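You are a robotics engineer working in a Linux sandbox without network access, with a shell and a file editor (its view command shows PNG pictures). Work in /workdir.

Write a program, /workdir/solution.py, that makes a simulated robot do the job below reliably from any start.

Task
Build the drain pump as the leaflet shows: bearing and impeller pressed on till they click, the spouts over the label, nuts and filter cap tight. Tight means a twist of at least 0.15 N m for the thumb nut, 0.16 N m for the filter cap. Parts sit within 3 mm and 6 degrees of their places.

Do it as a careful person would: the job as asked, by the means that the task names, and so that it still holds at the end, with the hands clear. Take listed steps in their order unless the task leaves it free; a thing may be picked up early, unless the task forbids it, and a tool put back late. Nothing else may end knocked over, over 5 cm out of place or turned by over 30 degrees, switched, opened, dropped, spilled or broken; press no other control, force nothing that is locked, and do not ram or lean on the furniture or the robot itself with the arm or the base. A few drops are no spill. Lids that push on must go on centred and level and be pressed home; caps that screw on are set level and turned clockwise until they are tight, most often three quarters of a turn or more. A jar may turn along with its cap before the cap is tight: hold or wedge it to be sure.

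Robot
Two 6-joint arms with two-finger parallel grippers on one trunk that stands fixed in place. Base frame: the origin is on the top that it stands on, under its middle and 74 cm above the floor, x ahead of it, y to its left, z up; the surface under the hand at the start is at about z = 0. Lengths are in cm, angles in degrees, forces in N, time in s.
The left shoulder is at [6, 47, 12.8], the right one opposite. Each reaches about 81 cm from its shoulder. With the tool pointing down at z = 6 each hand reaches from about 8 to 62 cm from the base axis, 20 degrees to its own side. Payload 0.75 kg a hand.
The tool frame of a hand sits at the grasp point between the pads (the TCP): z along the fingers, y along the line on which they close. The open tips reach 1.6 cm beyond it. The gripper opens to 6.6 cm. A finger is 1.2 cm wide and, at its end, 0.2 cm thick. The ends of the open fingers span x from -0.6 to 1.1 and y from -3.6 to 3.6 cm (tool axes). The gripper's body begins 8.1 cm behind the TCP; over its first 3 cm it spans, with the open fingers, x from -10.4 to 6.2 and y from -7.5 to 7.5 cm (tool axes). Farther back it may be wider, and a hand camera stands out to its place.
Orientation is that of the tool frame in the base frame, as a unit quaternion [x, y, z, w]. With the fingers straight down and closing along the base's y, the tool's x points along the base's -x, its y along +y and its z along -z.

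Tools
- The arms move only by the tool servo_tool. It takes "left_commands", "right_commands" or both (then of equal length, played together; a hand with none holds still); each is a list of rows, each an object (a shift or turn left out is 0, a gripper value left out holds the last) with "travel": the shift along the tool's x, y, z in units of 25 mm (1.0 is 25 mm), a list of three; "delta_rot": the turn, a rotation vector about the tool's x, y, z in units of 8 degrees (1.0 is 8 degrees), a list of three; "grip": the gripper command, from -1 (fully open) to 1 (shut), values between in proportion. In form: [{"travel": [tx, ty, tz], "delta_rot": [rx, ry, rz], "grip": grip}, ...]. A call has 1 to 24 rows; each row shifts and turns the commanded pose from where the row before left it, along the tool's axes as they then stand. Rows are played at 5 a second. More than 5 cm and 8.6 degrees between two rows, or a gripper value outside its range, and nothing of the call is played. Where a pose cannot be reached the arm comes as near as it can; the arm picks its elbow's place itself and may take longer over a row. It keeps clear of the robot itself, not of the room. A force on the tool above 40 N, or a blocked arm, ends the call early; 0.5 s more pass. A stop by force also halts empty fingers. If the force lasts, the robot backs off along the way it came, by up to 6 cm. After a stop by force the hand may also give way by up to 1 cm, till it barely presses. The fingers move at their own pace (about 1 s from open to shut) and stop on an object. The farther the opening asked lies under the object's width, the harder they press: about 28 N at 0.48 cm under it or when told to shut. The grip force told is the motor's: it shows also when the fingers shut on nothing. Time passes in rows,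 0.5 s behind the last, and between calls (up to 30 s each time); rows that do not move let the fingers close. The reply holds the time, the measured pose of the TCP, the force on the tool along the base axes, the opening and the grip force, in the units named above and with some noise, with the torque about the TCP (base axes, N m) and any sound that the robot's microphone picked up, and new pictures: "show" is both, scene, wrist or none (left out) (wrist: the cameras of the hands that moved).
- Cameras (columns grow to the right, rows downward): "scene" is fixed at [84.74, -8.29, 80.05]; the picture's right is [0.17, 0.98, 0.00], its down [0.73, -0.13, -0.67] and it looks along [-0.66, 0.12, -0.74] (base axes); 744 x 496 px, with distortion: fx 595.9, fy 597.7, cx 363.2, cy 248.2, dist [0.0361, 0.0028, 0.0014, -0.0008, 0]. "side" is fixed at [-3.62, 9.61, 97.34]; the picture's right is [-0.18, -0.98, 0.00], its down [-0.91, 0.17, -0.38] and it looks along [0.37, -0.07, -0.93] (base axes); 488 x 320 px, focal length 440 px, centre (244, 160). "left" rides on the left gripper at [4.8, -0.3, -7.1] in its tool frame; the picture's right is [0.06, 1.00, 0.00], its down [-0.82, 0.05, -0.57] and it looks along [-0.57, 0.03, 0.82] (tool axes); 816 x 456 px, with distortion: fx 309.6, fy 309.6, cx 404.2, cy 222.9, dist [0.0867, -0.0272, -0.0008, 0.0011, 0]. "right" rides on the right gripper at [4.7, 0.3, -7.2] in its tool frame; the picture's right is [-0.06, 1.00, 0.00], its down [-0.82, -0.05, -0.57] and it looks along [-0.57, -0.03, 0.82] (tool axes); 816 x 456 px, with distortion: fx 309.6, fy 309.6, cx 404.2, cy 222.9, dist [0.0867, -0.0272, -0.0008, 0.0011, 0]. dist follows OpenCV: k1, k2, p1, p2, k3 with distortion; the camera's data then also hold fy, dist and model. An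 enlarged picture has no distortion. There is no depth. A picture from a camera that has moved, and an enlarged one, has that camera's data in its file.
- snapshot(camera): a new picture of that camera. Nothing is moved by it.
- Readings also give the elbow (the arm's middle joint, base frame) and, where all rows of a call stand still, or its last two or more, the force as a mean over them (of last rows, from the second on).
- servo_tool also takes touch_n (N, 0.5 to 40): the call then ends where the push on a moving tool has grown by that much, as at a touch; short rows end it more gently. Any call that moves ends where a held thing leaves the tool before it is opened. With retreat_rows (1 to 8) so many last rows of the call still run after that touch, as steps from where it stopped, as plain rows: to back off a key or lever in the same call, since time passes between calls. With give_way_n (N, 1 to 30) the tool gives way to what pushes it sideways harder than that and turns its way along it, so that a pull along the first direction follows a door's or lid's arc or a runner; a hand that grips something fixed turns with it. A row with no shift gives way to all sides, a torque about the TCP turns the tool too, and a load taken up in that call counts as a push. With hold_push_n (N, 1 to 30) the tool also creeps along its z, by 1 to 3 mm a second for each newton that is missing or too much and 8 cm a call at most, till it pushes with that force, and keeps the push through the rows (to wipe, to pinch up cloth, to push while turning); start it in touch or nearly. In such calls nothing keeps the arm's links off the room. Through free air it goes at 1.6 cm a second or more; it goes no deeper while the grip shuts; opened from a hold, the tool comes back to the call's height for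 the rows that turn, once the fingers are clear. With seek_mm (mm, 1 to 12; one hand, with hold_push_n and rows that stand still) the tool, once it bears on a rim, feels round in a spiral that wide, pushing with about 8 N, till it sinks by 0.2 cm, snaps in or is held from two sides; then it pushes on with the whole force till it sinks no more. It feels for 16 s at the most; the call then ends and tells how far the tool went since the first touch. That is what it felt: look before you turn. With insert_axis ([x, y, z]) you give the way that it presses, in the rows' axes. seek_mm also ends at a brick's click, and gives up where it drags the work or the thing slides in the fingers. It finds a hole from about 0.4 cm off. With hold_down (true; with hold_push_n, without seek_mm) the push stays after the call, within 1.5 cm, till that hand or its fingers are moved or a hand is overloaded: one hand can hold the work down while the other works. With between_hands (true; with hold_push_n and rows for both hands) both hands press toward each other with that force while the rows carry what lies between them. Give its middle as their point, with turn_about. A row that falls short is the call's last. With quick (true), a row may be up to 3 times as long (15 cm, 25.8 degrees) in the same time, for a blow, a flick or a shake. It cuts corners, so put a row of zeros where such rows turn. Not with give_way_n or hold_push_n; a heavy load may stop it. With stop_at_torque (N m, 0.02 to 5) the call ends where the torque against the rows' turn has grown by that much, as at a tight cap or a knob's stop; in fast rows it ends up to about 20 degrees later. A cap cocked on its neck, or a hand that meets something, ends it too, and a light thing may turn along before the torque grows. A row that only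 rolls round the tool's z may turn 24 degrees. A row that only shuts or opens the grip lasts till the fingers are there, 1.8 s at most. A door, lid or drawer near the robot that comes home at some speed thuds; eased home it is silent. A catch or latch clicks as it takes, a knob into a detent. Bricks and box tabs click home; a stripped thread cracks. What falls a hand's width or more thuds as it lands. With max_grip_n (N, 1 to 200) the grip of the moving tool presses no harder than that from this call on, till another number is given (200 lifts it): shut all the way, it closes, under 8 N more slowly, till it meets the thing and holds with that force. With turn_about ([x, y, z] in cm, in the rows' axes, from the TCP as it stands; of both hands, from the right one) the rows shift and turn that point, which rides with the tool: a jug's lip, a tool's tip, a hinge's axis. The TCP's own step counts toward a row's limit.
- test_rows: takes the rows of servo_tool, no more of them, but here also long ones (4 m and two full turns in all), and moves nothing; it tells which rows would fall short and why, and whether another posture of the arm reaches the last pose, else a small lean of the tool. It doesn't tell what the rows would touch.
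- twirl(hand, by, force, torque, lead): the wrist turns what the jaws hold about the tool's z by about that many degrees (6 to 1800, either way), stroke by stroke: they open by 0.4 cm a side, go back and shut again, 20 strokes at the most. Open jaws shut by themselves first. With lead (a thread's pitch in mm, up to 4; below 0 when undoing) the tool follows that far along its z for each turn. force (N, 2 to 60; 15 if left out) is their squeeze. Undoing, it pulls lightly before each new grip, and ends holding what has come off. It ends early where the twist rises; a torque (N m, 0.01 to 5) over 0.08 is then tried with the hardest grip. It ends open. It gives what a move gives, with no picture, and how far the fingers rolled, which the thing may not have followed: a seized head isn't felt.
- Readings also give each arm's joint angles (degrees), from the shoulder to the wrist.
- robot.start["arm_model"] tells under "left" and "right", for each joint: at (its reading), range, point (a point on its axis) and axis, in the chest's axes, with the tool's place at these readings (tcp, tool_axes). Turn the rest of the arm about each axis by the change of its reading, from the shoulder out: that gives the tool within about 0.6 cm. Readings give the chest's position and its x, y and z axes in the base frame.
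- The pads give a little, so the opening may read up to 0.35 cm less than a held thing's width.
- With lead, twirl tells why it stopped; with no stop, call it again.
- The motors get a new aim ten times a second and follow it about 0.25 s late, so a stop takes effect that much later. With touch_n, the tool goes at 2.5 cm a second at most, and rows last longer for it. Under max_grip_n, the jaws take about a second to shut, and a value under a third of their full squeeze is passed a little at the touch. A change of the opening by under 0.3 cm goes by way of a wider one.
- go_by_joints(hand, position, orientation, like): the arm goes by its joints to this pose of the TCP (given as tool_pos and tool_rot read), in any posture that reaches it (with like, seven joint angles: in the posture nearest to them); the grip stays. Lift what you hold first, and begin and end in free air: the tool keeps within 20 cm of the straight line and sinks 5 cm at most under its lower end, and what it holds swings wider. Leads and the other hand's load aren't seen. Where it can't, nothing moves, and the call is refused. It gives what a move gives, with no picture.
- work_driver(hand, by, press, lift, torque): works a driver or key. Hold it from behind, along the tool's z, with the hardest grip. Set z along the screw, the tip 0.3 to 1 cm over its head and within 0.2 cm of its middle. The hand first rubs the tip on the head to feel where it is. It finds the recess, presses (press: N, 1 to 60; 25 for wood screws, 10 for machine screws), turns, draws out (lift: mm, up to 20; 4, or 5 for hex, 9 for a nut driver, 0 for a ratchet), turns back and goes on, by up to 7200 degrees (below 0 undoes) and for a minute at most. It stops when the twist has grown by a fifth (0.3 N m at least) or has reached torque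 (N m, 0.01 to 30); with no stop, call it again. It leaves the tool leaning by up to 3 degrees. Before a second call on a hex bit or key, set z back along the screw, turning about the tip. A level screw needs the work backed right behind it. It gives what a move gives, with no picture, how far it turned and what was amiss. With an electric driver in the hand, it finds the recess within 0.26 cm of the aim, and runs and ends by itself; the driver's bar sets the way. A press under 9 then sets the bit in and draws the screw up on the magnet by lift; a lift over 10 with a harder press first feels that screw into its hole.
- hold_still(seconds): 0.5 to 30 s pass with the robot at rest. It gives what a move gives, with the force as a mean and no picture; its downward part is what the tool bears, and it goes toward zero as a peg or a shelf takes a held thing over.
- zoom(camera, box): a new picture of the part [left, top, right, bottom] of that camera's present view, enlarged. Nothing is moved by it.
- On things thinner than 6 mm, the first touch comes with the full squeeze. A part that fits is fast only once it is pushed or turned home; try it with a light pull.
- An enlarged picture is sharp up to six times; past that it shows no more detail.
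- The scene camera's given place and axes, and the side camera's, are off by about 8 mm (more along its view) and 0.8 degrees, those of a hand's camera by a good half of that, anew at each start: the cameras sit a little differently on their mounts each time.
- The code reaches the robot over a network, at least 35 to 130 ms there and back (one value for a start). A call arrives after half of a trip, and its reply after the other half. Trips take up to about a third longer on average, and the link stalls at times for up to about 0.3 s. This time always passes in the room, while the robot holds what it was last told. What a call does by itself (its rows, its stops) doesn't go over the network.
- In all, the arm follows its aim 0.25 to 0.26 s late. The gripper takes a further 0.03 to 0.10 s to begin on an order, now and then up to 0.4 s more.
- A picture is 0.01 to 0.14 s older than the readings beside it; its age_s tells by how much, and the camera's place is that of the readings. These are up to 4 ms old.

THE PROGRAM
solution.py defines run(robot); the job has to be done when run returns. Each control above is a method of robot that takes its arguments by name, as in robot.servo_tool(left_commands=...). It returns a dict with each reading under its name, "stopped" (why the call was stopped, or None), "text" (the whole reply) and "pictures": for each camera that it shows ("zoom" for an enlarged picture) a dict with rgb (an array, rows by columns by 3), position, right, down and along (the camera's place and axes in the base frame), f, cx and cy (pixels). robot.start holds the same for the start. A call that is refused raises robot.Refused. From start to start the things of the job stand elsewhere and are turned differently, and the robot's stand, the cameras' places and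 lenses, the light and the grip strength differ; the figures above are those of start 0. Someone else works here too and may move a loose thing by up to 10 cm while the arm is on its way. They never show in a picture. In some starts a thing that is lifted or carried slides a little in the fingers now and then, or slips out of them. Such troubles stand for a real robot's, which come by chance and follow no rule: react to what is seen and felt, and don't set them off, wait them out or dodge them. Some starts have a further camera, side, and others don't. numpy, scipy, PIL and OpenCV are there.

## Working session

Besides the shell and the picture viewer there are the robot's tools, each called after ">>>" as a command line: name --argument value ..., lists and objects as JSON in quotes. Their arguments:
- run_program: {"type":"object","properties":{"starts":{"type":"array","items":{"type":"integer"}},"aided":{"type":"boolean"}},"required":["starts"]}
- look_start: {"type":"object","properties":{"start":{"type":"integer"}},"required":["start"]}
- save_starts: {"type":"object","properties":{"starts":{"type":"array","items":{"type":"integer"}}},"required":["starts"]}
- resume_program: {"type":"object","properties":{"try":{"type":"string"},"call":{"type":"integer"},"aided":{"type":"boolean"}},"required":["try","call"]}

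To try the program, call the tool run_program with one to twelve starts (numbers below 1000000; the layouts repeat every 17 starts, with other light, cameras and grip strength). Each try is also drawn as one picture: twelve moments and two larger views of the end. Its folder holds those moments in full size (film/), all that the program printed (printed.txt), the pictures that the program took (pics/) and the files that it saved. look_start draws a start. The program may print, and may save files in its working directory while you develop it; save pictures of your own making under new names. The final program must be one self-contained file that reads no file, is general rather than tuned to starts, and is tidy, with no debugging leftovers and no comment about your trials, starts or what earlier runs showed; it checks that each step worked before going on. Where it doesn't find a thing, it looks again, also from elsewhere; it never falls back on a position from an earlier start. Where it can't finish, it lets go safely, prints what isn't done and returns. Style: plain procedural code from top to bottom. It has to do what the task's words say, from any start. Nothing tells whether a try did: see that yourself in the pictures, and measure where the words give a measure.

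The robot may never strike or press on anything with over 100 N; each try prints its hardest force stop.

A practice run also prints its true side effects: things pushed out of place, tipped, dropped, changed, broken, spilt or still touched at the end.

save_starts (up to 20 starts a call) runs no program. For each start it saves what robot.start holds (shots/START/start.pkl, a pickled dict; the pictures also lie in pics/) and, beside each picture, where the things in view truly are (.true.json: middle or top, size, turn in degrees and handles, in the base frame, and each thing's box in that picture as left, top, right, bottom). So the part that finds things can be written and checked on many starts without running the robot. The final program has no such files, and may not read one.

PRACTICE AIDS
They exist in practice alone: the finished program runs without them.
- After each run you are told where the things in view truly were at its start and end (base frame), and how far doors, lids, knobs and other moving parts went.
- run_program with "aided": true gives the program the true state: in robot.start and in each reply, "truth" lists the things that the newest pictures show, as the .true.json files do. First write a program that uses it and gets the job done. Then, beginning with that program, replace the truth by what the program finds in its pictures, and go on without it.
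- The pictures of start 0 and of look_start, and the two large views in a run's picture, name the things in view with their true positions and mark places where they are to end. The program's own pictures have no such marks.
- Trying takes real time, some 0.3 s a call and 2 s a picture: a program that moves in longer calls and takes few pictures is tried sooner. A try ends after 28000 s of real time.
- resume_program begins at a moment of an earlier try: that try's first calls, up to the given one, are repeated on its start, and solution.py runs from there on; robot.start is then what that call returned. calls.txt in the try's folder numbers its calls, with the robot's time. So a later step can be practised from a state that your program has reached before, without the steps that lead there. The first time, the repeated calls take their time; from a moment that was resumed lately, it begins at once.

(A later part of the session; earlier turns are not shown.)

```bash
cd /workdir && cat src/g_room.py src/h_find.py
```

```text
# ---------------------------------------------------------------- keeping clear of things

# The robot's pole and the bases of its arms, each as x, y, heights and the radii at those heights.
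COLUMNS = [(0, 0, (6, 8, 11, 13, 44), (5.2, 4.0, 4.0, 2.7, 2.7))] + [(6, y, (8, 10, 16, 20), (9.0, 7.5, 7.5, 2.0)) for y in (-47, 47)]
TRUNK = np.array([apply(shift(x, y) @ turn('z', angle), (np.interp(z, heights, radii), 0, z))
                  for x, y, heights, radii in COLUMNS for angle in range(0, 360, 15) for z in range(0, heights[-1] + 1, 2)])
NOTHING = np.zeros((0, 3))
LEAFLET_FOOT, LEAFLET_FACE = np.array([48.0, 0.0, BOARD_TOP]), unit([-1, 0, 0.73])
HAND_BODY = [box((2, 6.8), (-2, 2), (-10, -5.8)), box((-4, 3.2), (-8, 8), (-10.8, -7.4)),
             box((-11, -3), (-2.8, 2.8), (-14.2, -8.6)), box((-4.6, 4.6), (-4.6, 4.6), (-25, -10))]


def hand_blocks(gap, model=None, hold=None):
    """Convex blocks round the hand and the part that it holds, in the tool frame."""
    blocks = HAND_BODY + [block(finger_corners(gap, side, 0) + finger_corners(gap, side, 6.3)) for side in (-1, 1)]
    blocks.append(box((-2.9, 2.4), (-gap / 2 - 3.2, gap / 2 + 3.2), (-8, -4.5)))
    if model is not None:
        blocks.append(box(*np.c_[model['points'].min(axis=0), model['points'].max(axis=0)], hold))
    return blocks


def obstacles(job, spared=None):
    """Points on all resting parts but the spared one and those that it carries."""
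    return np.vstack([NOTHING] + [points_of(part) for part in resting_parts(job) if carrier(part) is not spared])


def clearance(blocks, pose, points):
    """About how far the blocks stay from the points and the robot's trunk."""
    points = np.vstack([TRUNK, points])
    local = apply(inverse(pose), points[np.linalg.norm(points - pose[:3, 3], axis=1) < 28])
    return min((local @ piece['planes'][:, :3].T + piece['planes'][:, 3]).max(axis=1).min(initial=9) for piece in blocks)


def lowest(blocks, pose, direction=UP):
    return (apply(pose, np.vstack([piece['corners'] for piece in blocks])) @ direction).min()


def strain(arm, pose, blocks=HAND_BODY, points=NOTHING, floor=BOARD_TOP):
    """How awkward a pose of the tool is, and how near to things and to the leaflet; infinite where it can't be taken."""
    if not reaches(arm, pose) or lowest(blocks, pose) < floor - 0.25:
        return np.inf
    room, joints = clearance(blocks, pose, points), solve_joints(arm, pose)
    if room < 0.05:
        return np.inf
    return (1 / min(room + 0.3, 2.0) + 2 * max(LEAFLET_FOOT @ LEAFLET_FACE - lowest(blocks, pose, LEAFLET_FACE), 0)
            + (joints[5] / 150) ** 2 + (joints[3] / 70) ** 2 + (max(30 - joints[4], 0) / 15) ** 2
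            + max((48 - joints[2]) / 12, (joints[2] - 145) / 8, 0) ** 2)


def stretch(arm, pose):
    """How far out from its shoulder an arm has to go to be over a pose."""
    return np.linalg.norm(pose[:2, 3] - arm['shoulder'][:2])


def within_reach(arm, pose):
    """The pose drawn toward the middle of the arm's range until the arm reaches it."""
    outward = (pose[:3, 3] - arm['shoulder']) * (1, 1, 0)
    for length in np.arange(0, 16, 0.5) * np.sign(38 - np.linalg.norm(outward)):
        if reaches(arm, shift(*unit(outward) * length) @ pose):
            return shift(*unit(outward) * length) @ pose
    return pose


def lift_needed(blocks, pose, points, margin):
    """How far the blocks must be raised from a pose to pass over the points with a margin."""
    local, lift = apply(inverse(pose), points[np.linalg.norm(points - pose[:3, 3], axis=1) < 28]), -np.inf
    for piece in blocks:
        normals, offsets = piece['planes'][:, :3], piece['planes'][:, 3]
        rate = normals @ pose[2, :3] + 1e-9
        crossing = (margin - local @ normals.T - offsets) / rate
        enter, leave = crossing[:, rate < 0].max(axis=1), crossing[:, rate > 0].min(axis=1)
        lift = (-enter[enter < leave]).max(initial=lift)
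    return lift


def still_holds(arm):
    """Whether a part is in the fingers; one that has left them counts as lost, and the hand rises clear of it."""
    if arm['held'] and reading(arm, 'finger_gap') < 0.15:
        lose(arm['held'], tool_pose(arm)[:3, 3])
        arm['held'] = None
        move(arm, within_reach(arm, shift(z=5) @ tool_pose(arm)), pace=1.5, rest=1)
    return bool(arm['held'])


def travel(arm, goal, pace=3.0, **options):
    """Goes to a pose in an arc that is as high as the things on the way call for; a held part is carried low."""
    start, goal, joints, points = tool_pose(arm), within_reach(arm, goal), joints_of(arm), obstacles(arm['job'])
    blocks = hand_blocks(max(reading(arm, 'finger_gap'), options.get('gap', 0)), arm['held'] and arm['held']['model'], arm['hold'])
    fine, coarse = ([start] + [chain(arm, angles)[0] for angles in path_through(arm, [goal], step, joints)] for step in (1.0, pace))
    floor, lower_end = BOARD_TOP + (2.0 if arm['held'] else 5.0), min(start[2, 3], goal[2, 3])
    margin = 2.8 if arm['held'] is arm['job']['motor'] else 1.5
    tops = np.array([start[:3, 3], goal[:3, 3]] + [
        pose[:3, 3] + UP * max(lift_needed(blocks, pose, points, margin), floor - lowest(blocks, pose)) for pose in fine])
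    arc = []
    for pose in coarse:
        heights = tops[:, 2] - np.maximum(np.linalg.norm(tops[:, :2] - pose[:2, 3], axis=1) - pace, 0)
        arc.append(within_reach(arm, shift(z=heights.max(initial=lower_end if arm['held'] else pose[2, 3]) - pose[2, 3]) @ pose))
    path = path_through(arm, arc[:1], pace, joints) if arc[0][2, 3] > start[2, 3] + 0.3 else []
    path += [solve_joints(arm, pose) for pose in arc[1:]]
    path += path_through(arm, [goal], pace, path[-1]) if arc[-1][2, 3] > goal[2, 3] + 0.1 else []
    drive(arm, path, rest=1, **options)
    still_holds(arm)


def park(arm):
    """Takes the hand to its own side, clear of the work and of the other hand."""
    for _ in range(2):
        if abs(tool_pose(arm)[1, 3]) < 38 or tool_pose(arm)[2, 3] < 15:
            travel(arm, shift(32, np.copysign(44, arm['shoulder'][1]), 22) @ DOWN, pace=4.5)


def make_way(arm):
    for other in arm['job']['arms']:
        if other is not arm:
            park(other)


# ---------------------------------------------------------------- finding the parts

KIT = ('motor', 'housing', 'ring', 'filter', 'impeller', 'bearing', 'cap', 'collar', 'rotor', 'nut', 'nut', 'nut')
SURE = dict.fromkeys(KIT, 0.55) | {'motor': 0.45, 'pump': 0.45, 'housing': 0.5, 'filter': 0.48, 'impeller': 0.48, 'nut': 0.62}


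def stances(kind, place, tipped):
    """The poses in which a part may rest at a place: standing, or else leaning on something or fallen over."""
    spins = [turn('z', spin) for spin in range(0, SYMMETRY[kind] or 1, 6 if SYMMETRY[kind] == 360 else 15)]
    if not tipped:
        return [shift(*place) @ shift(z=0.4 * (kind == 'ring')) @ spin for spin in spins]
    if SYMMETRY[kind] == 360:
        return [shift(*place) @ turn('y', -9) @ spin for spin in spins]
    turns = [turn('z', way) @ turn('y', angle) for angle, step in ((20, 45), (40, 30), (62, 24), (90, 20), (180, 360))
             for way in range(0, 360, step)]
    poses = [lean @ spin @ shift(*-middle_of(MODELS[kind])) for lean in turns for spin in spins[::3]]
    return [shift(*place) @ shift(z=-apply(pose, MODELS[kind]['points'])[:, 2].min()) @ pose for pose in poses]


def girth(part):
    return np.hypot(*part['model']['points'][:, :2].T).mean()


def vacant(part, pose):
    """Whether a part could rest at a pose: within the work area, and neither in nor under another part."""
    middle = apply(pose, middle_of(part['model']))
    for other in resting_parts(part['job']):
        place, above = apply(inverse(pose_of(other)), [middle, middle + 50 * UP])
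        near = np.linalg.norm(place - middle_of(other['model'])) < 0.9 * (girth(part) + girth(other))
        near &= other is not part['job']['motor']
        if carrier(other) is not part and (near or hides(other['model'], above, place[None])[0]):
            return False
    return -5 < middle[0] < 58


def could_be(part, view, pose):
    return has_colour(part['kind'], pose, view) and vacant(part, pose)


def missing(job, kinds=MODELS):
    return [part for part in job['parts'] if part['kind'] in kinds and part['mark'] is None and part['seat'] is None]


def adopt_leads(job):
    """Takes each missing part, for the time being, to be at the best lead that there is for its kind."""
    for part in missing(job):
        leads = job['leads'].get(part['kind'], [])
        while leads and not located(part):
            pose, doubt = leads.pop(0)
            if vacant(part, pose):
                suspect(part, pose, doubt)


def sightings_of(part, view, place, slack, tipped):
    """Likely fits of a part within slack (cm) of a place; a tipped one is fitted again, more finely, where it seems to be."""
    kind, model, likely = part['kind'], part['model'], partial(could_be, part, view)
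    covariance = spread(5, 0.5, 10, 10) if tipped else spread(5, 0.3, 2, 5)
    fits = matches(model, stances(kind, place, tipped), covariance, view, slack, (), 8 if tipped else 4, likely)
    middles = []
    for fit in fits[:] if tipped else ():
        middle = np.r_[apply(fit['pose'], middle_of(model))[:2], place[2]]
        if fit['score'] > 0.25 and len(middles) < 2 and all(np.linalg.norm(middle - other) > 1.5 for other in middles):
            middles.append(middle)
            fits += matches(model, stances(kind, middle, True), covariance, view, 1.5, (), 6)
    fits = [fit | {'view': view} for fit in fits]  # DEV
    return [fit for fit in fits if fit['score'] > SURE[kind] - 0.1 and fit['count'] > 100 and likely(fit['pose'])]


def recognise(job, views, slack, doubt, tippings):
    """Gathers leads to the missing parts within slack (cm) of the places that the (view, place) pairs show."""
    for kind in dict.fromkeys(part['kind'] for part in missing(job)):
        parts, fits, leads = missing(job, [kind]), [], []
        for view, place in views:
            for tipped in tippings[:1] if kind == 'collar' else tippings:
                fits += sightings_of(parts[0], view, place, slack, tipped)
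            if kind != 'nut' and any(fit['score'] > 0.65 for fit in fits):
                break
        for fit in sorted(fits, key=lambda fit: -fit['score']):
            if all(distance(fit['pose'], pose) > 3 * girth(parts[0]) for pose, _ in leads):
                trace('lead ' + kind, fit['view'], [(parts[0]['model'], fit['pose'])], fit)  # DEV
                leads.append((fit['pose'], doubt))
        job['leads'][kind] = leads[:len(parts) + 2]
        adopt_leads(job)


def board_place(x, y):
    """A place on the board, or between its height and the table's where the board may already have ended."""
    return np.array([x, y, BOARD_TOP if x > BOARD_EDGE else 0.6])


def patch_round(place, half, heights=(-1, 6)):
    return place + [(x, y, z) for x in (-half, 0, half) for y in (-half, 0, half) for z in heights]


def share_seen(arm, tool, points):
    """The share of the points that the hand's camera has in plain view from a pose of the tool."""
    lens = hand_lens(arm, tool)
    eye, middle = lens['pose'][:3, 3], shift(*points.mean(axis=0))
    screens = [(finger_screen(reading(arm, 'finger_gap') if arm['held'] else 6.6), tool)]
    screens += [(arm['held']['model'], tool @ arm['hold'])] if arm['held'] else []
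    screens += [(part['model'], pose_of(part)) for part in resting_parts(arm['job'])
                if SYMMETRY[part['kind']] >= 180 and 2.5 < distance(pose_of(part), middle) < 14]
    seen = in_view(lens, points, 8) & (unit(eye - points)[:, 2] > 0.55)
    for screen, place in screens:
        seen &= ~hides(screen, apply(inverse(place), eye), apply(inverse(place), points))
    return seen.mean()


def visit(job, points, arm=None):
    """Takes a hand to a new vantage from which its camera shows the points; gives that arm."""
    middle = points.mean(axis=0)
    arm = arm or min(job['arms'], key=lambda arm: np.linalg.norm(middle - arm['shoulder']) + 12 * bool(arm['held'])
                     + 0.2 * np.linalg.norm(middle - tool_pose(arm)[:3, 3]))
    make_way(arm)
    blocks, others, start = hand_blocks(6.6, arm['held'] and arm['held']['model'], arm['hold']), obstacles(job), tool_pose(arm)
    poses = [shift(*middle[:2], 17 + 0.3 * middle[2]) @ turn('z', way) @ shift(x=-back) @ DOWN
             for way in range(0, 360, 20) for back in (12, 7)]
    costs = [strain(arm, pose, blocks, others) + distance(pose, start) / 80 + 2 * (distance(pose, start) < 6) for pose in poses]
    best = min(np.argsort(costs)[:12], key=lambda k: costs[k] - 4 * share_seen(arm, poses[k], points))
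    if costs[best] < np.inf:
        travel(arm, poses[best], **{} if arm['held'] else {'gap': 6.6})
    return arm


def follow_up(job):
    """Looks closely, from another side, at each part whose place isn't sure yet, and forgets those that aren't there."""
    while part := next((part for part in resting_parts(job) if not part['checked'] and part['kind'] != 'collar'), None):
        arm = visit(job, points_of(part))
        for other in resting_parts(job):
            if other['seat'] is None and share_seen(arm, tool_pose(arm), points_of(other)) > (0.4 if other is part else 0.85):
                other['checked'] |= look(arm, other, SURE[other['kind']]) and vacant(other, pose_of(other))
        if not part['checked']:
            lose(part, pose_of(part)[:3, 3])
            adopt_leads(job)
    job['leads'] = {}


def scan_scene(job):
    """Looks for the missing parts in enlarged pictures of the fixed camera."""
    places = [board_place(x, y) for y in (0, -20, 20, -40, 40) for x in (38, 18)]
    recognise(job, [(make_view(zoom_on(job, 'scene', job['scene'], patch_round(place, 10), 2)), place) for place in places],
              12, 1.4, [False])
    follow_up(job)


def scan_places(job, places):
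    """Looks for the missing parts with a hand's camera, at the first place and at all others in view; gives the rest."""
    arm = visit(job, patch_round(places[0], 5, [1]))
    shown = [k == 0 or share_seen(arm, tool_pose(arm), patch_round(place, 5, [1])) > 0.85 for k, place in enumerate(places)]
    views = [(close_up(arm, patch_round(place, 5), 1.5), place) for place, show in zip(places, shown) if show]
    for view, place in views: trace('cell %d %d %d' % tuple(place), view, [])  # DEV
    recognise(job, views, 6.5, 0.4, [False, True])
    follow_up(job)
    return [place for place, show in zip(places, shown) if not show]


def sweep(job, hint):
    """Searches for the missing parts from a place outward, until all are found or every place has been seen."""
    places = [board_place(x, y) for x in (13, 23, 33, 43) for y in range(-45, 46, 10) if x > 20 or abs(y) < 40]
    places.append(board_place(*hint))
    if located(job['motor']) and np.linalg.norm(pose_of(job['motor'])[:2, 3] - hint) < 9:
        places.append(apply(pose_of(job['motor']), (0, 0, 8.1 if job['motor']['kind'] == 'pump' else 4.6)))
    places.sort(key=lambda place: np.linalg.norm(place[:2] - hint))
    for visits in range(len(places)):
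        if visits == 2 and missing(job, GRIPS):
            scan_scene(job)
        if places and missing(job, GRIPS):
            places = scan_places(job, places)


def find(job, wanted):
    """Makes sure of the parts' places, searching for any that was just lost and for the wanted ones.

    Before the last search all loose parts are forgotten, in case a wanted one has been taken for another.
    """
    follow_up(job)
    if job['hint'] is not None:
        sweep(job, job['hint'])
    if not all(map(located, wanted)):
        sweep(job, np.array([33, 8]))
    if not all(map(located, wanted)):
        for part in resting_parts(job):
            if part is not job['motor'] and part['seat'] is None:
                lose(part, np.array([18, -8]))
        sweep(job, np.array([18, -8]))
    job['hint'] = None
    for part in wanted:
        if not located(part):
            raise RuntimeError(f"the {part['kind']} is nowhere to be seen")
```

```bash
cd /workdir && cat src/i_hand.py
```

```text
# ---------------------------------------------------------------- picking parts up and putting them down

ANY_TURN = range(0, 360, 15)
ACROSS_SPOUTS = [side + extra for side in (90, 270) for extra in range(-30, 31, 15)]


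def make_grip(height, depth, width, opening, turns=ANY_TURN):
    """The fingers meet a part at a height on its axis, where it is so wide, and reach past that by depth."""
    return {'height': height, 'depth': depth, 'width': width, 'opening': opening, 'turns': turns}


GRIPS = {'motor': make_grip(5.1, 0.35, 5.4, 6.6, range(30, 360, 60)),
         'rotor': make_grip(5.6, 0.4, 0.6, 2.5),
         'bearing': make_grip(0.8, 0.3, 2.75, 4.2),
         'impeller': make_grip(1.0, 0.4, 1.55, 3.2, range(45, 360, 90)),
         'ring': make_grip(0.25, 0.3, 6.2, 6.6),
         'housing': make_grip(6.5, 0.5, 5.0, 6.6, ACROSS_SPOUTS),
         'pump': make_grip(11.06, 0.5, 5.0, 6.6, ACROSS_SPOUTS),
         'nut': make_grip(1.0, 0.35, 2.18, 3.8),
         'filter': make_grip(4.5, 0.4, 0.48, 2.5, (0, 180)),
         'cap': make_grip(1.8, 0.5, 5.8, 6.6)}
SIDE_GRIPS = {'rotor': make_grip(2.6, 0.6, 1.9, 3.6),
              'impeller': make_grip(0.3, 0.4, 3.4, 5.0),
              'housing': make_grip(7.0, 0.4, 5.0, 6.6),
              'filter': make_grip(2.7, 0.8, 3.8, 5.6, range(0, 360, 10))}
# The tilts at which a part is put down: standing if the hand can do that, or else on its side or on its head.
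RESTING_TILTS = (0, 12, -12, 22, -22, 90, -90, 100, -100, 180)


def grasp_pose(grip, spin, lean):
    """The tool's pose in the part's frame."""
    return shift(z=grip['height']) @ turn('z', spin) @ DOWN @ turn('y', lean) @ shift(-TIP[0], 0, grip['depth'] - TIP[2])


def grasps(part, leans, grip):
    """The ways to take a part as (strain, arm, grip, pose of the tool on the part), the easiest first."""
    job, options = part['job'], []
    points, blocks = obstacles(job, part), hand_blocks(grip['opening'])
    floor = points_of(part)[:, 2].min()
    for lean in leans:
        for spin in grip['turns']:
            grasp = grasp_pose(grip, spin, lean)
            pose = pose_of(part) @ grasp
            if tilt(pose) > 125 and abs(pose[2, 1]) < 0.35:
                repeats = sum(distance(pose, other) < 2 and np.linalg.norm(step_between(pose, other)[3:]) < 0.45 for other in job['tried'])
                extra = (lean / 30) ** 2 + ((180 - tilt(pose)) / 30) ** 2 + 4 * abs(pose[2, 1]) + 2 * repeats
                options += [(strain(arm, pose, blocks, points, floor) + extra, arm, grip, grasp) for arm in job['arms']
                            if reaches(arm, shift(z=2.5) @ pose) and strain(arm, pose @ shift(z=-2.5), blocks, points) < np.inf]
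    return sorted((option for option in options if option[0] < np.inf), key=lambda option: option[0])


def height_over(arm, pose):
    return tool_pose(arm)[2, 3] - pose[2, 3]


def line_up(arm, point, mouth):
    """Brings a point of the tool just over where it is at the mouth, a pose of the tool; gives that place."""
    move(arm, shift(z=0.6) @ mouth, pace=1.2, rest=1)
    settle(arm, shift(z=0.6) @ mouth)
    trim(arm, point, apply(mouth, point), 0.07)
    tell(arm, 'trimmed %s' % apply(mouth, point))  # DEV
    return apply(mouth, point)


def thread_in(arm, point, mouth, goal):
    """Goes through a narrow place, the mouth, toward the goal (both poses of the tool)."""
    height = line_up(arm, point, mouth)[2]
    path = [lowered(arm, joints_of(arm), point, height + rise) for rise in (0.2, -0.1, -0.3)]
    drive(arm, path + path_through(arm, [goal], 0.5, path[-1]), rest=1)


def sink(arm, point, height, **options):
    """Lowers a point of the tool to a height by the shoulder alone, so that it doesn't skid if it meets something."""
    joints = joints_of(arm)
    start = apply(chain(arm, joints)[0], point)[2]
    heights = np.linspace(start, height, int(abs(start - height) / 0.4) + 2)[1:]
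    drive(arm, [lowered(arm, joints, point, height) for height in heights], rest=1, **options)


def descend(arm, goal):
    """Goes straight to a pose and corrects what the joints' friction leaves over, unless something is in the way."""
    move(arm, goal, pace=1.0, rest=1)
    if height_over(arm, goal) < 0.6:
        settle(arm, goal, 0.2, 2)


def back_off(arm, length):
    """Draws the hand back along its fingers, and on if what was left of a push keeps it short."""
    goal = within_reach(arm, tool_pose(arm) @ shift(z=-length))
    move(arm, goal, pace=1.2, rest=1)
    settle(arm, goal, 0.8, 2)


def pick_up(part, arm, grip, grasp):
    """Takes a part and lifts it; tells whether it is in the fingers."""
    make_way(arm)
    planned = pose_of(part) @ grasp
    part['job']['tried'].append(planned)
    travel(arm, planned @ shift(z=-4.5), gap=grip['opening'])
    if not look(arm, part) and not look_afresh(arm, part, [2.0]):
        return False
    goal = pose_of(part) @ grasp
    if distance(goal, planned) > 1.5 or np.linalg.norm(step_between(planned, goal)[3:]) > 0.2:
        return False
    if grip['opening'] - grip['width'] < 1:
        top = min(part['model']['points'][:, 2].max() - grip['height'], 1.0) + grip['depth']
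        thread_in(arm, TIP, goal @ shift(z=-top), goal)
    else:
        move(arm, goal @ shift(z=-2), pace=1.5)
        descend(arm, goal)
    tell(arm, 'down %s' % apply(goal, TIP)); truth(arm['job'], part['kind'])  # DEV
    if height_over(arm, goal) > 0.8 or not max(grip['width'] - 0.45, 0.15) < set_gap(arm, 0) < grip['width'] + 0.25:
        tell(arm, 'MISSED')  # DEV
        set_gap(arm, grip['opening'])
        back_off(arm, 4)
        suspect(part, pose_of(part))
        return False
    tell(arm, 'shut')  # DEV
    arm['held'], arm['hold'] = part, inverse(tool_pose(arm)) @ pose_of(part)
    arm['hold'][1, 3] -= apply(arm['hold'], (0, 0, grip['height']))[1]
    move(arm, within_reach(arm, shift(z=2.4) @ tool_pose(arm)), pace=1.5, rest=1)
    return still_holds(arm)


def let_go(arm, length=3.5):
    """Opens the fingers while easing off any push, and draws them back."""
    pose = tool_pose(arm)
    drive(arm, [joints_of(arm)], gap=reading(arm, 'finger_gap') + 0.9, rest=2)
    arm['held'] = None
    back_off(arm, length - height_over(arm, pose))


def set_down_pose(arm, part, hold, spots, angles):
    """The tool's pose that best puts a held part on one of the spots, tilted by the first of the angles that allows it."""
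    points, blocks = obstacles(arm['job'], part), hand_blocks(GRIPS[part['kind']]['opening'])
    spots = [spot for spot in spots if stretch(arm, spot) < 56]
    for angle in (angle for angle in angles if tilt(inverse(hold) @ turn('y', angle)) > 115):
        for spot in spots[:3] + spots[3:60:6]:
            poses = []
            for spin in [0] if part is arm['job']['motor'] else range(0, 360, 20):
                pose = spot @ turn('z', spin) @ inverse(hold) @ turn('y', angle)
                poses.append(shift(z=BOARD_TOP - apply(pose @ hold, part['model']['points'])[:, 2].min()) @ pose)
            costs = [strain(arm, pose, blocks, points) + strain(arm, shift(z=3) @ pose, blocks, points) for pose in poses]
            if min(costs) < np.inf:
                return poses[int(np.argmin(costs))]
    return None


def set_down(arm, spots):
    """Puts the held part down on one of the spots."""
    part = arm['held']
    look_at_held(arm)
    goal = set_down_pose(arm, part, arm['hold'], spots, RESTING_TILTS)
    if goal is None:
        goal = tool_pose(arm)
    travel(arm, shift(z=2.2) @ goal)
    if not still_holds(arm):
        return
    look_at_held(arm)
    bottom = apply(goal @ arm['hold'], part['model']['points'])[:, 2].min()
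    goal = shift(z=BOARD_TOP - bottom - 0.1) @ goal
    move(arm, goal, pace=0.8, rest=1)
    if height_over(arm, goal) > 0.3:
        move(arm, goal, rest=1)
    tell(arm, 'set down')  # DEV
    pose = tool_pose(arm) @ arm['hold']
    let_go(arm, 4.5)
    suspect(part, swung(shift(z=BOARD_TOP - pose[2, 3]) @ pose, pose[:3, 2], UP) if tilt(pose) < 45 else pose)


def free_spots(part, site):
    """Places on the board where a part is clear of the others and of the pump's site, the best first."""
    job, radius = part['job'], np.hypot(*part['model']['points'][:, :2].T).max()
    points, options = np.vstack([obstacles(job, part), job['rack']]), []
    for spot in (shift(x, y, BOARD_TOP) for x in np.arange(22.5, 41, 2.5) for y in np.arange(-37.5, 38, 2.5)):
        room = min(np.linalg.norm(points[:, :2] - spot[:2, 3], axis=1).min(), distance(spot, site) - 11) - radius
        if room > 0.8 and 20 < min(stretch(arm, spot) for arm in job['arms']) < 52:
            options.append((8 / min(room, 7) + distance(spot, pose_of(part)) / 25, spot))
    return [spot for _, spot in sorted(options, key=lambda option: option[0])]


def relocate(part, spots):
    """Tries to take a part and put it on one of the spots, as nearly upright as it can; tells whether there is a way."""
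    kind, fallen = part['kind'], tilt(pose_of(part)) > 45
    grips = [GRIPS[kind], SIDE_GRIPS.get(kind, GRIPS[kind])][::-1 if fallen else 1]
    leans = (0, -10, 10) if SYMMETRY[kind] == 360 and not fallen else range(-180, 180, 10)
    options = grasps(part, leans, grips[0]) or grasps(part, leans, grips[1])
    for angle in RESTING_TILTS:
        for _, arm, grip, grasp in options[:16]:
            if set_down_pose(arm, part, inverse(grasp), spots, [angle]) is not None:
                log('RELOCATE', part['kind'], arm['name'], _, 'lean', 180 - tilt(grasp), 'tool tilt', 180 - tilt(pose_of(part) @ grasp), 'to', angle)  # DEV
                if pick_up(part, arm, grip, grasp):
                    set_down(arm, spots)
                return True
    return False


def workable(job, pose, spare):
    """Whether both arms reach over the motor and its posts at a pose, with so much room to spare."""
    places = [(pose, 20.0)] + [(pose @ post, 14.0) for post in POSTS]
    return tilt(pose) < 2 and all(place[0, 3] > 18 + spare / 2 and reaches(arm, shift(*place[:2, 3], height + spare) @ DOWN)
                                  for arm in job['arms'] for place, height in places)


def in_the_way(part, site):
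    """Whether a loose part is too near the motor's foot plate at a site, or will be under the housing's spouts."""
    plate, points = MODELS['motor']['solids'][0]['planes'], apply(inverse(site), points_of(part))
    plate = plate[np.abs(plate[:, 2]) < 0.5]
    return carrier(part) is not part['job']['motor'] and (
        (points @ plate[:, :3].T + plate[:, 3]).max(axis=1).min() < (0.9 if part['kind'] == 'collar' else 2.0)
        or part['kind'] in ('nut', 'filter', 'cap') and np.hypot(*points[:, :2].T).min() < 9.3)


def place_motor(job, stuck=()):
    """Stands the motor level where both arms reach it, clear of the stuck parts, after moving other parts off that site."""
    motor = job['motor']
    sites = [shift(x, y, BOARD_TOP) @ turn('z', spin) for x in (23, 24.5, 26) for y in (-3, -1.5, 0, 1.5, 3) for spin in ANY_TURN]
    sites = [site for site in sites if workable(job, site, 0.0 if stuck else 2.0) and not any(in_the_way(part, site) for part in stuck)]
    for _ in range(14):
        find(job, [motor])
        settled = tilt(pose_of(motor)) < 2 and not any(located(part) and in_the_way(part, pose_of(motor)) for part in stuck)
        if not sites or settled and (stuck or workable(job, pose_of(motor), 0.0)):
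            return
        ways = grasps(motor, (0, -10, 10), GRIPS[motor['kind']])[:6]
        costs = [sum(9 if part['kind'] in ('collar', 'ring') else 1 for part in resting_parts(job) if in_the_way(part, site))
                 + distance(site, shift(23.5)) / 4 + np.linalg.norm(step_between(pose_of(motor), site)[3:]) / 8
                 + 20 * all(strain(arm, site @ grasp) == np.inf for _, arm, _, grasp in ways) for site in sites]
        site = sites[int(np.argmin(costs))]
        blockers = [part for part in resting_parts(job) if in_the_way(part, site) and part['kind'] != 'collar']
        log('SITE', site[:2, 3], heading(site[:3, 0]), len(sites), [part['kind'] for part in blockers])  # DEV
        if not (relocate(blockers[0], free_spots(blockers[0], site)) if blockers else relocate(motor, [site])):
            sites = [other for other in sites if other is not site and not any(in_the_way(part, other) for part in blockers[:1])]


def clear_round(part):
    """Moves the nearest thing that can be moved away from a part that the fingers can't get at."""
    job, place = part['job'], apply(pose_of(part), middle_of(part['model']))[:2]
    motor, fitted = job['motor'], [other['kind'] for other in job['parts'] if other['seat'] is not None]
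    gaps = [(np.linalg.norm(points_of(other)[:, :2] - place, axis=1).min(), other) for other in resting_parts(job)
            if other is not part and other['seat'] is None and other['kind'] != 'collar']
    for gap, other in sorted(gaps, key=lambda entry: entry[0]):
        if gap < 6 and other is motor and ('nut' in fitted if motor['kind'] == 'pump' else 'ring' not in fitted):
            return place_motor(job, [part])
        if gap < 6 and other is not motor and relocate(other, free_spots(other, pose_of(motor))):
            return None
    raise RuntimeError(f"there is no way to take the {part['kind']}")
```

```bash
cd /workdir && cat src/j_fit.py src/k_main.py src/trace.py exp/tort.py
```

```text
# ---------------------------------------------------------------- fitting parts to the pump

# The height of each part over the motor's foot where it first meets the pump, and where it comes to rest.
HEIGHTS = {'rotor': (4.59, 0.6), 'bearing': (6.8, 4.25), 'impeller': (6.8, 5.5), 'ring': (5.4, 4.59),
           'housing': (6.2, 4.56), 'nut': (9.3, 8.62), 'filter': (12.15, 8.05), 'cap': (12.15, 11.8)}
CLICKING = ('bearing', 'impeller')


def fitting_turn(arm, kind, site, hold):
    """The strain and the turn about the site's axis with which the arm best fits a part that it holds so."""
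    entry, seat = HEIGHTS[kind]
    place = pose_of(arm['job']['motor']) @ site
    points, blocks = obstacles(arm['job']), hand_blocks(min(GRIPS[kind]['width'] + 0.8, 6.6))
    options = []
    for spin in [0] if kind == 'housing' else ANY_TURN:
        low, high = (place @ shift(z=height) @ turn('z', spin) @ inverse(hold) for height in (seat + 0.35, entry + 1.2))
        options.append((strain(arm, low, blocks, points) if reaches(arm, high) else np.inf, spin))
    return min(options)


def clicked(job):
    return job['heard'].count('snap') > job['heard'].count('pop')


def press_home(arm, point, seat, clicks):
    """Pushes down toward a pose of the tool, ever harder while the click that is due isn't heard."""
    if height_over(arm, seat) > 0.3:
        move(arm, shift(z=-height_over(arm, seat)) @ tool_pose(arm), pace=0.6, rest=1)
    for beyond in (0.5, 0.6, 0.6) if clicks else (0.45,):
        if clicked(arm['job']) or reading(arm, 'force')[2] > 24 or height_over(arm, seat) < -0.35:
            break
        sink(arm, point, apply(tool_pose(arm), point)[2] - np.clip(height_over(arm, seat), 0, 0.4) - beyond)
        tell(arm, 'pressed %.2f' % height_over(arm, seat))  # DEV


def insert(arm, site):
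    """Lowers the held part onto its site and presses it home; tells whether it went in."""
    job, kind = arm['job'], arm['held']['kind']
    motor, (entry, seat), misses = job['motor'], HEIGHTS[kind], 0
    for _ in range(11):
        find(job, [motor])
        cost, spin = fitting_turn(arm, kind, site, arm['hold'])
        if cost == np.inf or not arm['held']:
            return False
        make_way(arm)
        travel(arm, pose_of(motor) @ site @ shift(z=entry + 2) @ turn('z', spin) @ inverse(arm['hold']))
        if not arm['held']:
            return False
        before, hold = pose_of(motor), arm['hold']
        look_at_held(arm)
        if not look_afresh(arm, motor) or distance(pose_of(motor), before) > 1 or tilt(inverse(hold) @ arm['hold']) > 12:
            continue
        aside = apply(turn('z', 137.5 * misses), (0.075 * np.sqrt(max(misses - 1, 0)), 0, 0))
        mouth = shift(*aside) @ pose_of(motor) @ site @ shift(z=entry) @ turn('z', spin) @ inverse(arm['hold'])
        point = arm['hold'][:3, 3]
        height = line_up(arm, point, mouth)[2]
        sink(arm, point, height + 0.1)
        tell(arm, 'neared %.2f' % height_over(arm, mouth))  # DEV
        sink(arm, point, height - min(entry - seat + 0.1, 0.75))
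        tell(arm, 'entered %.2f' % height_over(arm, mouth))  # DEV
        if kind != 'cap' and -0.4 < height_over(arm, mouth) < -0.15:
            sink(arm, point, height - 0.75)
            tell(arm, 'again %.2f' % height_over(arm, mouth))  # DEV
        truth(job, kind, 'motor')  # DEV
        if kind not in ('cap', 'bearing') and height_over(arm, mouth) > -0.4 and still_holds(arm):
            servo(arm, [{}] * 3, seek_mm=4, hold_push_n=5, insert_axis=(-read_pose(arm)[2, :3]).tolist())
            arm['lag'] = np.zeros(6)
            tell(arm, 'sought %.2f' % height_over(arm, mouth))  # DEV
        if not still_holds(arm):
            return False
        if kind == 'cap' or height_over(arm, mouth) < -0.4:
            press_home(arm, point, shift(z=seat - entry) @ mouth, kind in CLICKING)
            return True
        misses += 1
        move(arm, shift(z=1.5) @ tool_pose(arm), pace=1, rest=1)
    return False


def tamp(arm, part):
    """Presses a part on the shaft home with the fingertips."""
    top = pose_of(part) @ shift(z=part['model']['points'][:, 2].max())
    goal = shift(*top[:3, 3] - apply(tool_pose(arm), TIP)) @ tool_pose(arm)
    travel(arm, shift(z=3) @ goal, gap=GRIPS[part['kind']]['width'] - 1.3)
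    thread_in(arm, TIP, shift(z=0.6) @ goal, goal)
    press_home(arm, TIP, goal, True)
    back_off(arm, 3.5)


def misfit(arm, part):
    """How a part sits on the pump, as its pose in its seat's frame; None if it can't be seen there."""
    job = arm['job']
    for attempt in range(2):
        if attempt:
            find(job, [job['motor']])
            visit(job, points_of(part), arm)
        if look_afresh(arm, job['motor']) and (pose := look_at_fitted(arm, part)) is not None:
            return pose
    return None


def sits_right(kind, pose):
    return (np.hypot(*pose[:2, 3]) < 0.28 and pose[2, 3] < 0.28 and tilt(pose) < (3 if kind in ('ring', 'housing', 'cap') else 6)
            and (kind != 'housing' or abs(heading(pose[:3, 0])) < 4))


def leave_fitted(arm, part, site):
    """Lets go of a part on its seat, if it hasn't left the fingers there already; tells whether it sits right."""
    job, kind = arm['job'], part['kind']
    part['seat'], part['checked'] = site @ shift(z=HEIGHTS[kind][1]), True
    felt_home = bool(arm['held']) and (inverse(pose_of(part)) @ tool_pose(arm) @ arm['hold'])[2, 3] < 0.35
    if arm['held']:
        let_go(arm)
    pose = misfit(arm, part)
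    for _ in range(2):
        on_shaft = felt_home if pose is None else np.hypot(*pose[:2, 3]) < 0.35 and tilt(pose) < 15
        if kind in CLICKING and on_shaft and not clicked(job):
            tamp(arm, part)
            pose = misfit(arm, part)
    log('MISFIT', kind, 'felt', felt_home, 'seen', None if pose is None else (pose[:3, 3], round(tilt(pose), 1))); truth(job, kind, 'motor')  # DEV
    if pose is None and not (clicked(job) if kind in CLICKING else felt_home):
        lose(part, tool_pose(arm)[:3, 3] if not located(part) else pose_of(part)[:3, 3])
    elif pose is not None and not sits_right(kind, pose):
        move_mark(part, pose_of(part) @ pose, 0.3)
    return part['seat'] is not None


def stands(part):
    """Whether a loose part stands level on the board; the tilt of a small one is measured less well."""
    return tilt(pose_of(part)) < min(10, 15 / girth(part)) and pose_of(part)[2, 3] < BOARD_TOP + 2


def plan_fit(job, kind, site):
    """The easiest way to take a part of this kind straight to the site, as (part, arm, grip, grasp), or None."""
    parts = [part for part in resting_parts(job) if part['kind'] == kind and part['seat'] is None and stands(part)]
    for leans in ([0], [-15, 15]):
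        leans = job.get('leans', leans)  # DEV
        options = [(cost + fitting_turn(arm, kind, site, inverse(grasp))[0], part, arm, grip, grasp)
                   for part in parts for lean in leans
                   for cost, arm, grip, grasp in grasps(part, [lean], GRIPS[kind])[:12 if kind == 'housing' else 3]]
        best = min(options, key=lambda option: option[0], default=[np.inf])
        if best[0] < np.inf:
            return best[1:]
    return None


def fit_part(job, kind, site):
    """Puts a part of this kind on a site of the pump; gives the part."""
    motor = job['motor']
    for _ in range(14):
        part = max((part for part in job['parts'] if part['kind'] == kind and part['seat'] is None), key=located)
        find(job, [motor, part])
        plan = plan_fit(job, kind, site)
        if plan is None:
            if not relocate(part, free_spots(part, pose_of(motor))):
                clear_round(part)
            continue
        part, arm, grip, grasp = plan
        log('FIT', kind, arm['name'], 'lean', 180 - tilt(grasp))  # DEV
        if not pick_up(part, arm, grip, grasp):
            continue
        job['heard'], place = [], pose_of(motor) @ site
        if not insert(arm, site) and still_holds(arm):
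            set_down(arm, free_spots(part, place))
        elif (arm['held'] or distance(tool_pose(arm), place) < 2) and leave_fitted(arm, part, site):
            return part
    raise RuntimeError(f"the {kind} won't go on")


# ---------------------------------------------------------------- screwing the nuts and the cap down

# The fingertips' height over the motor's foot, the opening between strokes, the thread's pitch,
# and the part's height and twist (N m) when it is tight.
THREADS = {'nut': {'tips': 8.8, 'opening': 2.8, 'pitch': 0.1, 'tight': 8.02, 'twist': 0.15},
           'cap': {'tips': 12.6, 'opening': 6.6, 'pitch': 0.3, 'tight': 10.9, 'twist': 0.16}}
SNUG_TWIST = 0.11
# With strokes of a quarter turn, each grip centres the part in the direction that the last one left free.
STROKE = 90


def rolls(angle, step=23.5, gap=None):
    count = int(np.ceil(abs(angle) / step))
    rows = [{'delta_rot': [0, 0, angle / count / 8]} for _ in range(count)]
    return rows if gap is None else [rows[0] | {'grip': grip_for(gap)}] + rows[1:]


def slide(offset):
    return [{'travel': (np.asarray(offset) / 2.5).tolist()}]


def screwing_pose(job, kind, site):
    """The arm that best turns a nut or the cap, and its tool's pose in the motor's frame in the middle of a stroke."""
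    thread, options = THREADS[kind], []
    for arm in job['arms']:
        for spin in (90, 270) if kind == 'nut' else ANY_TURN:
            middle = site @ shift(z=thread['tips'] + TIP[2]) @ turn('z', spin) @ DOWN @ shift(x=-TIP[0] / 2)
            ends = [pose_of(job['motor']) @ middle @ shift(z=-2.5) @ turn('z', share * STROKE) for share in (-0.5, 0, 0.5)]
            cost = (sum(strain(arm, pose) for pose in ends) + distance(tool_pose(arm), ends[0]) / 30
                    + (max(stretch(arm, ends[0]) - 46, 0) / 3) ** 2)
            options.append((cost, arm, middle))
    cost, arm, middle = min(options, key=lambda option: option[0])
    if cost == np.inf:
        raise RuntimeError(f'no hand can turn the {kind}')
    return arm, middle


def is_tight(thread, twists):
    """Whether the twists felt have passed the one asked for by more than their noise explains."""
    return np.maximum(np.subtract(twists, thread['twist'] + 0.03), 0).sum() > 0.1


def pressed_stroke(arm, thread, lead_in, press, idle, twists):
    """Turns on in short steps while pressing the pump down, and adds their twists to the list; tells whether the grip held."""
    rows, turned, twist = lead_in + [{'grip': 1}, {}] + slide((0, 0, press)), 0, 0.0
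    while turned < (64 if twist < SNUG_TWIST else 84):
        angle = 16 if twist < SNUG_TWIST else 6
        if servo(arm, rows + rolls(angle, 8))['stopped'] or reading(arm, 'finger_gap') < thread['opening'] - 1.3:
            return False
        rows, turned, twist = [], turned + angle, reading(arm, 'wrist_torque')[2] - idle
        twists.append(twist)
        tell(arm, 'step %.2f' % twist)  # DEV
        if is_tight(thread, twists):
            return True
    servo(arm, 3 * slide((0, 0, -press / 3)) + [{}] + rolls(-turned, gap=thread['opening']))
    return True


def quick_stroke(thread, press):
    """The rows that turn a loose part on by one stroke and take the open fingers back."""
    forth = rolls(STROKE, gap=0)
    return forth[:2] + slide((0, 0, press)) + forth[2:] + 2 * slide((0, 0, -press / 2)) + rolls(-STROKE, gap=thread['opening'])


def screw_down(arm, part, middle, rise):
    """Turns a nut or the cap that is rise too high clockwise, in strokes about a pose of the tool; tells whether it came tight."""
    thread, motor = THREADS[part['kind']], arm['job']['motor']
    travel(arm, shift(z=2.5) @ middle, gap=thread['opening'] + 1)
    thread_in(arm, TIP, shift(z=1.3 if part['kind'] == 'nut' else 2.1) @ middle, middle)
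    tell(arm, 'straddle %s' % apply(middle, TIP))  # DEV
    if height_over(arm, middle) > 0.9:
        return False
    slacken(arm)
    servo(arm, slide((0, 0, height_over(arm, middle))) + rolls(-STROKE / 2, gap=thread['opening']))
    loose, idle, twists, pressed, snug = 360 * rise / thread['pitch'], [], [], 0, 0
    while pressed < 12 and not is_tight(thread, twists):
        idle.append(-reading(arm, 'wrist_torque')[2])
        if pressed:
            move_mark(motor, shift(*(apply(tool_pose(arm), TIP / 2) - pose_of(part)[:3, 3])[:2]) @ pose_of(motor), 0.3)
        seen, height = look_at_fitted(arm, part, 0.3), height_over(arm, middle)
        if seen is None:
            return False
        offset = np.r_[(inverse(tool_pose(arm)) @ pose_of(part) @ seen)[:2, 3] - TIP[:2] / 2, height - np.clip(height, -0.4, 0.1)]
        tell(arm, 'offset %s %.2f' % (offset, height)); watch_truth(arm, part['kind'], 'motor')  # DEV
        if np.abs(offset).max() > 0.9:
            return False
        stroke = quick_stroke(thread, 0.55 - np.clip(height, -0.5, 0.3))
        strokes = int(min(loose // STROKE, 2)) if pressed and not snug else 0
        if strokes > 0:
            loose -= strokes * STROKE
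            if servo(arm, slide(0.6 * offset) + stroke * strokes, stop_at_torque=0.05)['stopped']:
                return False
        else:
            press = min(1.0 + 0.15 * snug, 1.6) - np.clip(height, -0.5, 0.3)
            if not pressed_stroke(arm, thread, slide(0.6 * offset), press, np.median(idle), twists):
                return False
            loose, pressed, snug = loose - 64, pressed + 1, (snug + 1) * (twists[-1] > SNUG_TWIST)
    return is_tight(thread, twists)


def fasten(job, part, site):
    """Screws a nut or the cap that rests on its thread down until it is tight and seen to be home."""
    kind = part['kind']
    part['seat'], rise = site @ shift(z=THREADS[kind]['tight']), HEIGHTS[kind][1] - THREADS[kind]['tight']
    for _ in range(10):
        find(job, [job['motor']])
        arm, middle = screwing_pose(job, kind, site)
        make_way(arm)
        tight = screw_down(arm, part, pose_of(job['motor']) @ middle, rise)
        let_go(arm, 4)
        pose = misfit(arm, part)
        log('FASTENED', kind, tight, None if pose is None else (pose[:3, 3], round(tilt(pose), 1))); watch_truth(arm, kind, 'motor')  # DEV
        if tight and (pose is None or sits_right(kind, pose)):
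            return
        rise = 0.0 if pose is None else pose[2, 3] - 0.06
    raise RuntimeError(f"the {kind} won't come tight")


# ---------------------------------------------------------------- the job

def start_job(robot):
    job = {'robot': robot, 'readings': dict(robot.start), 'heard': [], 'scene': make_lens(robot.start['pictures']['scene']),
           'marks': [], 'sightings': [], 'leads': {}, 'hint': np.array([13.0, 0.0]), 'tried': [], 'rack': NOTHING}
    job['parts'] = [{'job': job, 'kind': kind, 'model': MODELS[kind], 'mark': None, 'seat': None, 'checked': False} for kind in KIT]
    job['motor'], job['arms'] = job['parts'][0], [make_arm(job, name) for name in ('left', 'right')]
    adjust(job)
    return job


def survey(job):
    """Finds the parts, and calibrates the arms on their own fingers and on the parts."""
    for arm in job['arms']:
        move(arm, shift(36, np.copysign(40, arm['shoulder'][1]), 19) @ turn('y', 20) @ DOWN, pace=4.5, rest=1)
        calibrate_fingers(arm)
    scan_scene(job)
    find(job, [])
    for part in resting_parts(job):
        if part['kind'] == 'ring':
            job['rack'] = apply(pose_of(part), 1.4 * part['model']['points'])


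def withdraw(job):
    """Puts down what the hands still hold and takes them clear."""
    for arm in sorted(job['arms'], key=lambda arm: not arm['held']):
        if still_holds(arm):
            set_down(arm, free_spots(arm['held'], shift()))
        park(arm)


def run(robot):
    job = start_job(robot)
    steps = ['motor', 'rotor', 'bearing', 'impeller', 'ring', 'housing', 'nut', 'nut', 'nut', 'filter', 'cap']
    motor, posts = job['motor'], list(POSTS)
    steps, posts = job.get('extra', (steps, posts))  # DEV
    try:
        survey(job)
        while steps:
            checkpoint(job, steps[0], steps, posts)  # DEV
            kind, site = steps[0], shift()
            if kind == 'nut':
                find(job, [motor])
                posts.sort(key=lambda post: max(stretch(arm, pose_of(motor) @ post) for arm in job['arms']))
                site = posts.pop()
            if kind == 'motor':
                place_motor(job)
            elif kind in THREADS:
                fasten(job, fit_part(job, kind, site), site)
            else:
                fit_part(job, kind, site)
            if kind == 'housing':
                motor.update(kind='pump', model=MODELS['pump'])
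                job['parts'] = [part for part in job['parts'] if part['seat'] is None]
            steps.pop(0)
    except (RuntimeError, robot.Refused) as trouble:
        print(f"Stopped because {trouble}. Not done: {', '.join(steps)}.")
    withdraw(job)
    finish(job, steps)  # DEV
# ---- dev only
import pickle, os, time as _time
np.set_printoptions(precision=2, suppress=True, linewidth=220)
_T = {'n': 0, 'job': None, 'calls': 0, 't0': _time.time()}
_NAMES = {'pump motor': 'motor', 'magnet rotor': 'rotor', 'brass bearing': 'bearing', 'impeller': 'impeller', 'seal ring': 'ring', 'pump housing': 'housing', 'thumb nut': 'nut', 'fluff filter': 'filter', 'filter cap': 'cap'}
_DEG = np.array([1, 1, 1, 57.3, 57.3, 57.3])
def truth_pose(t):
    n = _NAMES[t['name']]
    return shift(t['centre'][0], t['centre'][1], max(t['foot_top_z'][0], 0.5)) @ turn('z', t['yaw']) @ shift(y={'motor': -1.1, 'housing': 0.1}.get(n, 0))
def log(*a):
    with open('log.txt', 'a') as f: print('[%d %.0fs]' % (_T['calls'], _T['job']['readings'].get('time_s', 0) if _T['job'] else 0), *[('%.2f' % x if isinstance(x, float) else x) for x in a], file=f)
def trace(name, view, items, fit=None, expected=None):
    _T['n'] += 1
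    text = '%03d %s' % (_T['n'], name)
    if fit: text += ' s=%.2f n=%d' % (fit['score'], fit['count'])
    log(' #' + text, *((fit['pose'][:3, 3], 'tilt %.1f' % tilt(fit['pose'])) if fit else ()), *(('d', step_between(expected, fit['pose']) * _DEG) if expected is not None else ()))
    os.makedirs('tr', exist_ok=True)
    pts = []
    for k, (m, p) in enumerate(items):
        pts.append(project(view, apply(p, visible_edges(m, p, view, view['screens'])[0])))
    ok, jpg = cv2.imencode('.jpg', view['image'].astype('uint8'), [cv2.IMWRITE_JPEG_QUALITY, 96, cv2.IMWRITE_JPEG_SAMPLING_FACTOR, cv2.IMWRITE_JPEG_SAMPLING_FACTOR_444])
    with open('trace.pkl', 'ab') as f:
        pickle.dump({'n': _T['n'], 'text': text, 'name': name, 'jpg': jpg, 'pts': pts, 'poses': [p for m, p in items], 'expected': expected, 'fit': fit,
                     'gap': _T.get('gap'), 'view': {k: v for k, v in view.items() if k not in ('image', 'fields', 'screens', 'arm', 'colours')}}, f)
_call0, _hand_view0 = call, hand_view
def hand_view(arm, picture):
    _T['gap'] = reading(arm, 'finger_gap')
    return _hand_view0(arm, picture)
def call(job, tool, **a):
    _T['job'] = job; _T['calls'] += 1
    r = _call0(job, tool, **a)
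    extra = [l for l in r['text'].split('\n') if not l.startswith(('left_', 'right_', 'time_s', 'chest', 'left joints', 'right joints', 'stops so far')) and 'times; it has' not in l and l != r['stopped']]
    if extra or r['stopped']: log('   !', tool, r['stopped'], extra)
    return r
def tell(arm, text=''):
    p = tool_pose(arm); h = p @ arm['hold'] if arm['held'] else p @ shift(*TIP) @ DOWN
    log('  ', text, arm['name'], h[:3, 3], 'axis', h[:2, 2] * 57.3, 'gap', reading(arm, 'finger_gap'), 'gf', reading(arm, 'gripper_force'), 'F', reading(arm, 'force'), 'T', reading(arm, 'wrist_torque'), 'q', joints_of(arm).round(1))
def truth(job, *kinds):
    for t in job['readings'].get('truth', []):
        if _NAMES.get(t['name']) in kinds: log('   TRUTH', t['name'], t['centre'], t['yaw'], t['tilt'], t['foot_top_z'])
def checkpoint(job, name, *extra):
    robot = job.pop('robot'); job['readings'].pop('pictures', 0); job['extra'] = extra
    with open('ck_%s_%d.pkl' % (name, _T['calls']), 'wb') as f: pickle.dump((job, _T['calls'], _T['n']), f)
    job['robot'] = robot
    log('CHECKPOINT', name, 'real %.0f cpu %.0f' % (_time.time() - _T['t0'], _time.process_time()))
def watch(job, name, place, *kinds):
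    for cam in ('scene',):
        pic = job['scene'] if 'scene' in job else job.setdefault('scene', {k: v for k, v in make_view(job['robot'].start['pictures'][cam]).items() if k != 'image'})
        x, y = project(pic, np.asarray(place)); x = np.clip(x, 63, pic['size'][0] - 63); y = np.clip(y, 43, pic['size'][1] - 43)
        trace(name, make_view(call(job, 'zoom', camera=cam, box=[int(x - 62), int(y - 42), int(x + 62), int(y + 42)])['pictures']['zoom']), [])
    truth(job, *kinds)
def restore(robot, path):
    job, _T['calls'], _T['n'] = pickle.load(open(path, 'rb'))
    job['robot'] = robot; _T['job'] = job
    return job
def watch_truth(arm, *kinds):
    if 'truth' in arm['job']['readings']:
        call(arm['job'], 'snapshot', camera=arm['name']); p = tool_pose(arm)[:3, 3]
        log('   TRUTH', *[(t['name'][-5:], t['centre'], t['yaw']) for t in arm['job']['readings']['truth'] if _NAMES.get(t['name']) in kinds and np.linalg.norm((t['centre'] - p)[:2]) < (10 if 'motor' in t['name'] else 4)])
def finish(job, steps):
    log('FINISH', steps, 'real %.0f cpu %.0f' % (_time.time() - _T['t0'], _time.process_time()))
_lose0, _visit0 = lose, visit
def lose(part, place): log('LOSE', part['kind'], place); _lose0(part, place)
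def visit(job, points, arm=None):
    arm = _visit0(job, points, arm); log('VISIT', arm['name'], points.mean(axis=0), tool_pose(arm)[:3, 3]); return arm
cv2.setNumThreads(1)
import sys as _sys
_PLAN = {(27.2, 5.6): (0, ['rotor', 'ring', 'cap']), (18.3, -0.6): (0, ['housing', 'nut', 'filter']), (36.7, -6.2): (0, ['bearing', 'impeller', 'ring']),
         (38.8, 1.5): (0, ['rotor', 'nut', 'cap']), (23.8, -3.5): (15, []), (21.8, -10.8): (-15, []), (18.9, -22.5): (0, ['impeller', 'housing', 'filter']),
         (30.2, 5.3): (0, ['ring', 'nut', 'nut']), (36.8, 1.4): (15, []), (16.1, 1.0): (-15, []), (32.0, -4.0): (0, ['rotor', 'bearing', 'cap']),
         (17.2, 2.1): (0, ['impeller', 'filter', 'housing'])}
_start_job1, _drive1 = start_job, drive
def start_job(robot):
    job = _start_job1(robot)
    c = [t['centre'] for t in robot.start['truth'] if t['name'] == 'pump motor']
    key = min(_PLAN, key=lambda k: np.hypot(k[0] - c[0][0], k[1] - c[0][1])) if c else (27.2, 5.6)
    lean, job['drops'] = _PLAN[key]
    job['rng'] = np.random.default_rng(int(key[0] * 10))
    if lean: job['leans'] = [lean]
    print('PLAN', _PLAN[key])
    return job
def drive(arm, path, **o):
    job = arm['job']
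    if arm['held'] and arm['held']['kind'] in job.get('drops', ()) and _sys._getframe(1).f_code.co_name == 'travel' and _sys._getframe(2).f_code.co_name == 'insert' and len(path) > 4:
        job['drops'].remove(arm['held']['kind'])
        _drive1(arm, path[:int(len(path) * job['rng'].uniform(.35, .8))])
        tell(arm, 'DROP ' + arm['held']['kind'])
        set_gap(arm, reading(arm, 'finger_gap') + .8); move(arm, shift(z=2) @ tool_pose(arm)); set_gap(arm, 0)
        return
    return _drive1(arm, path, **o)
```

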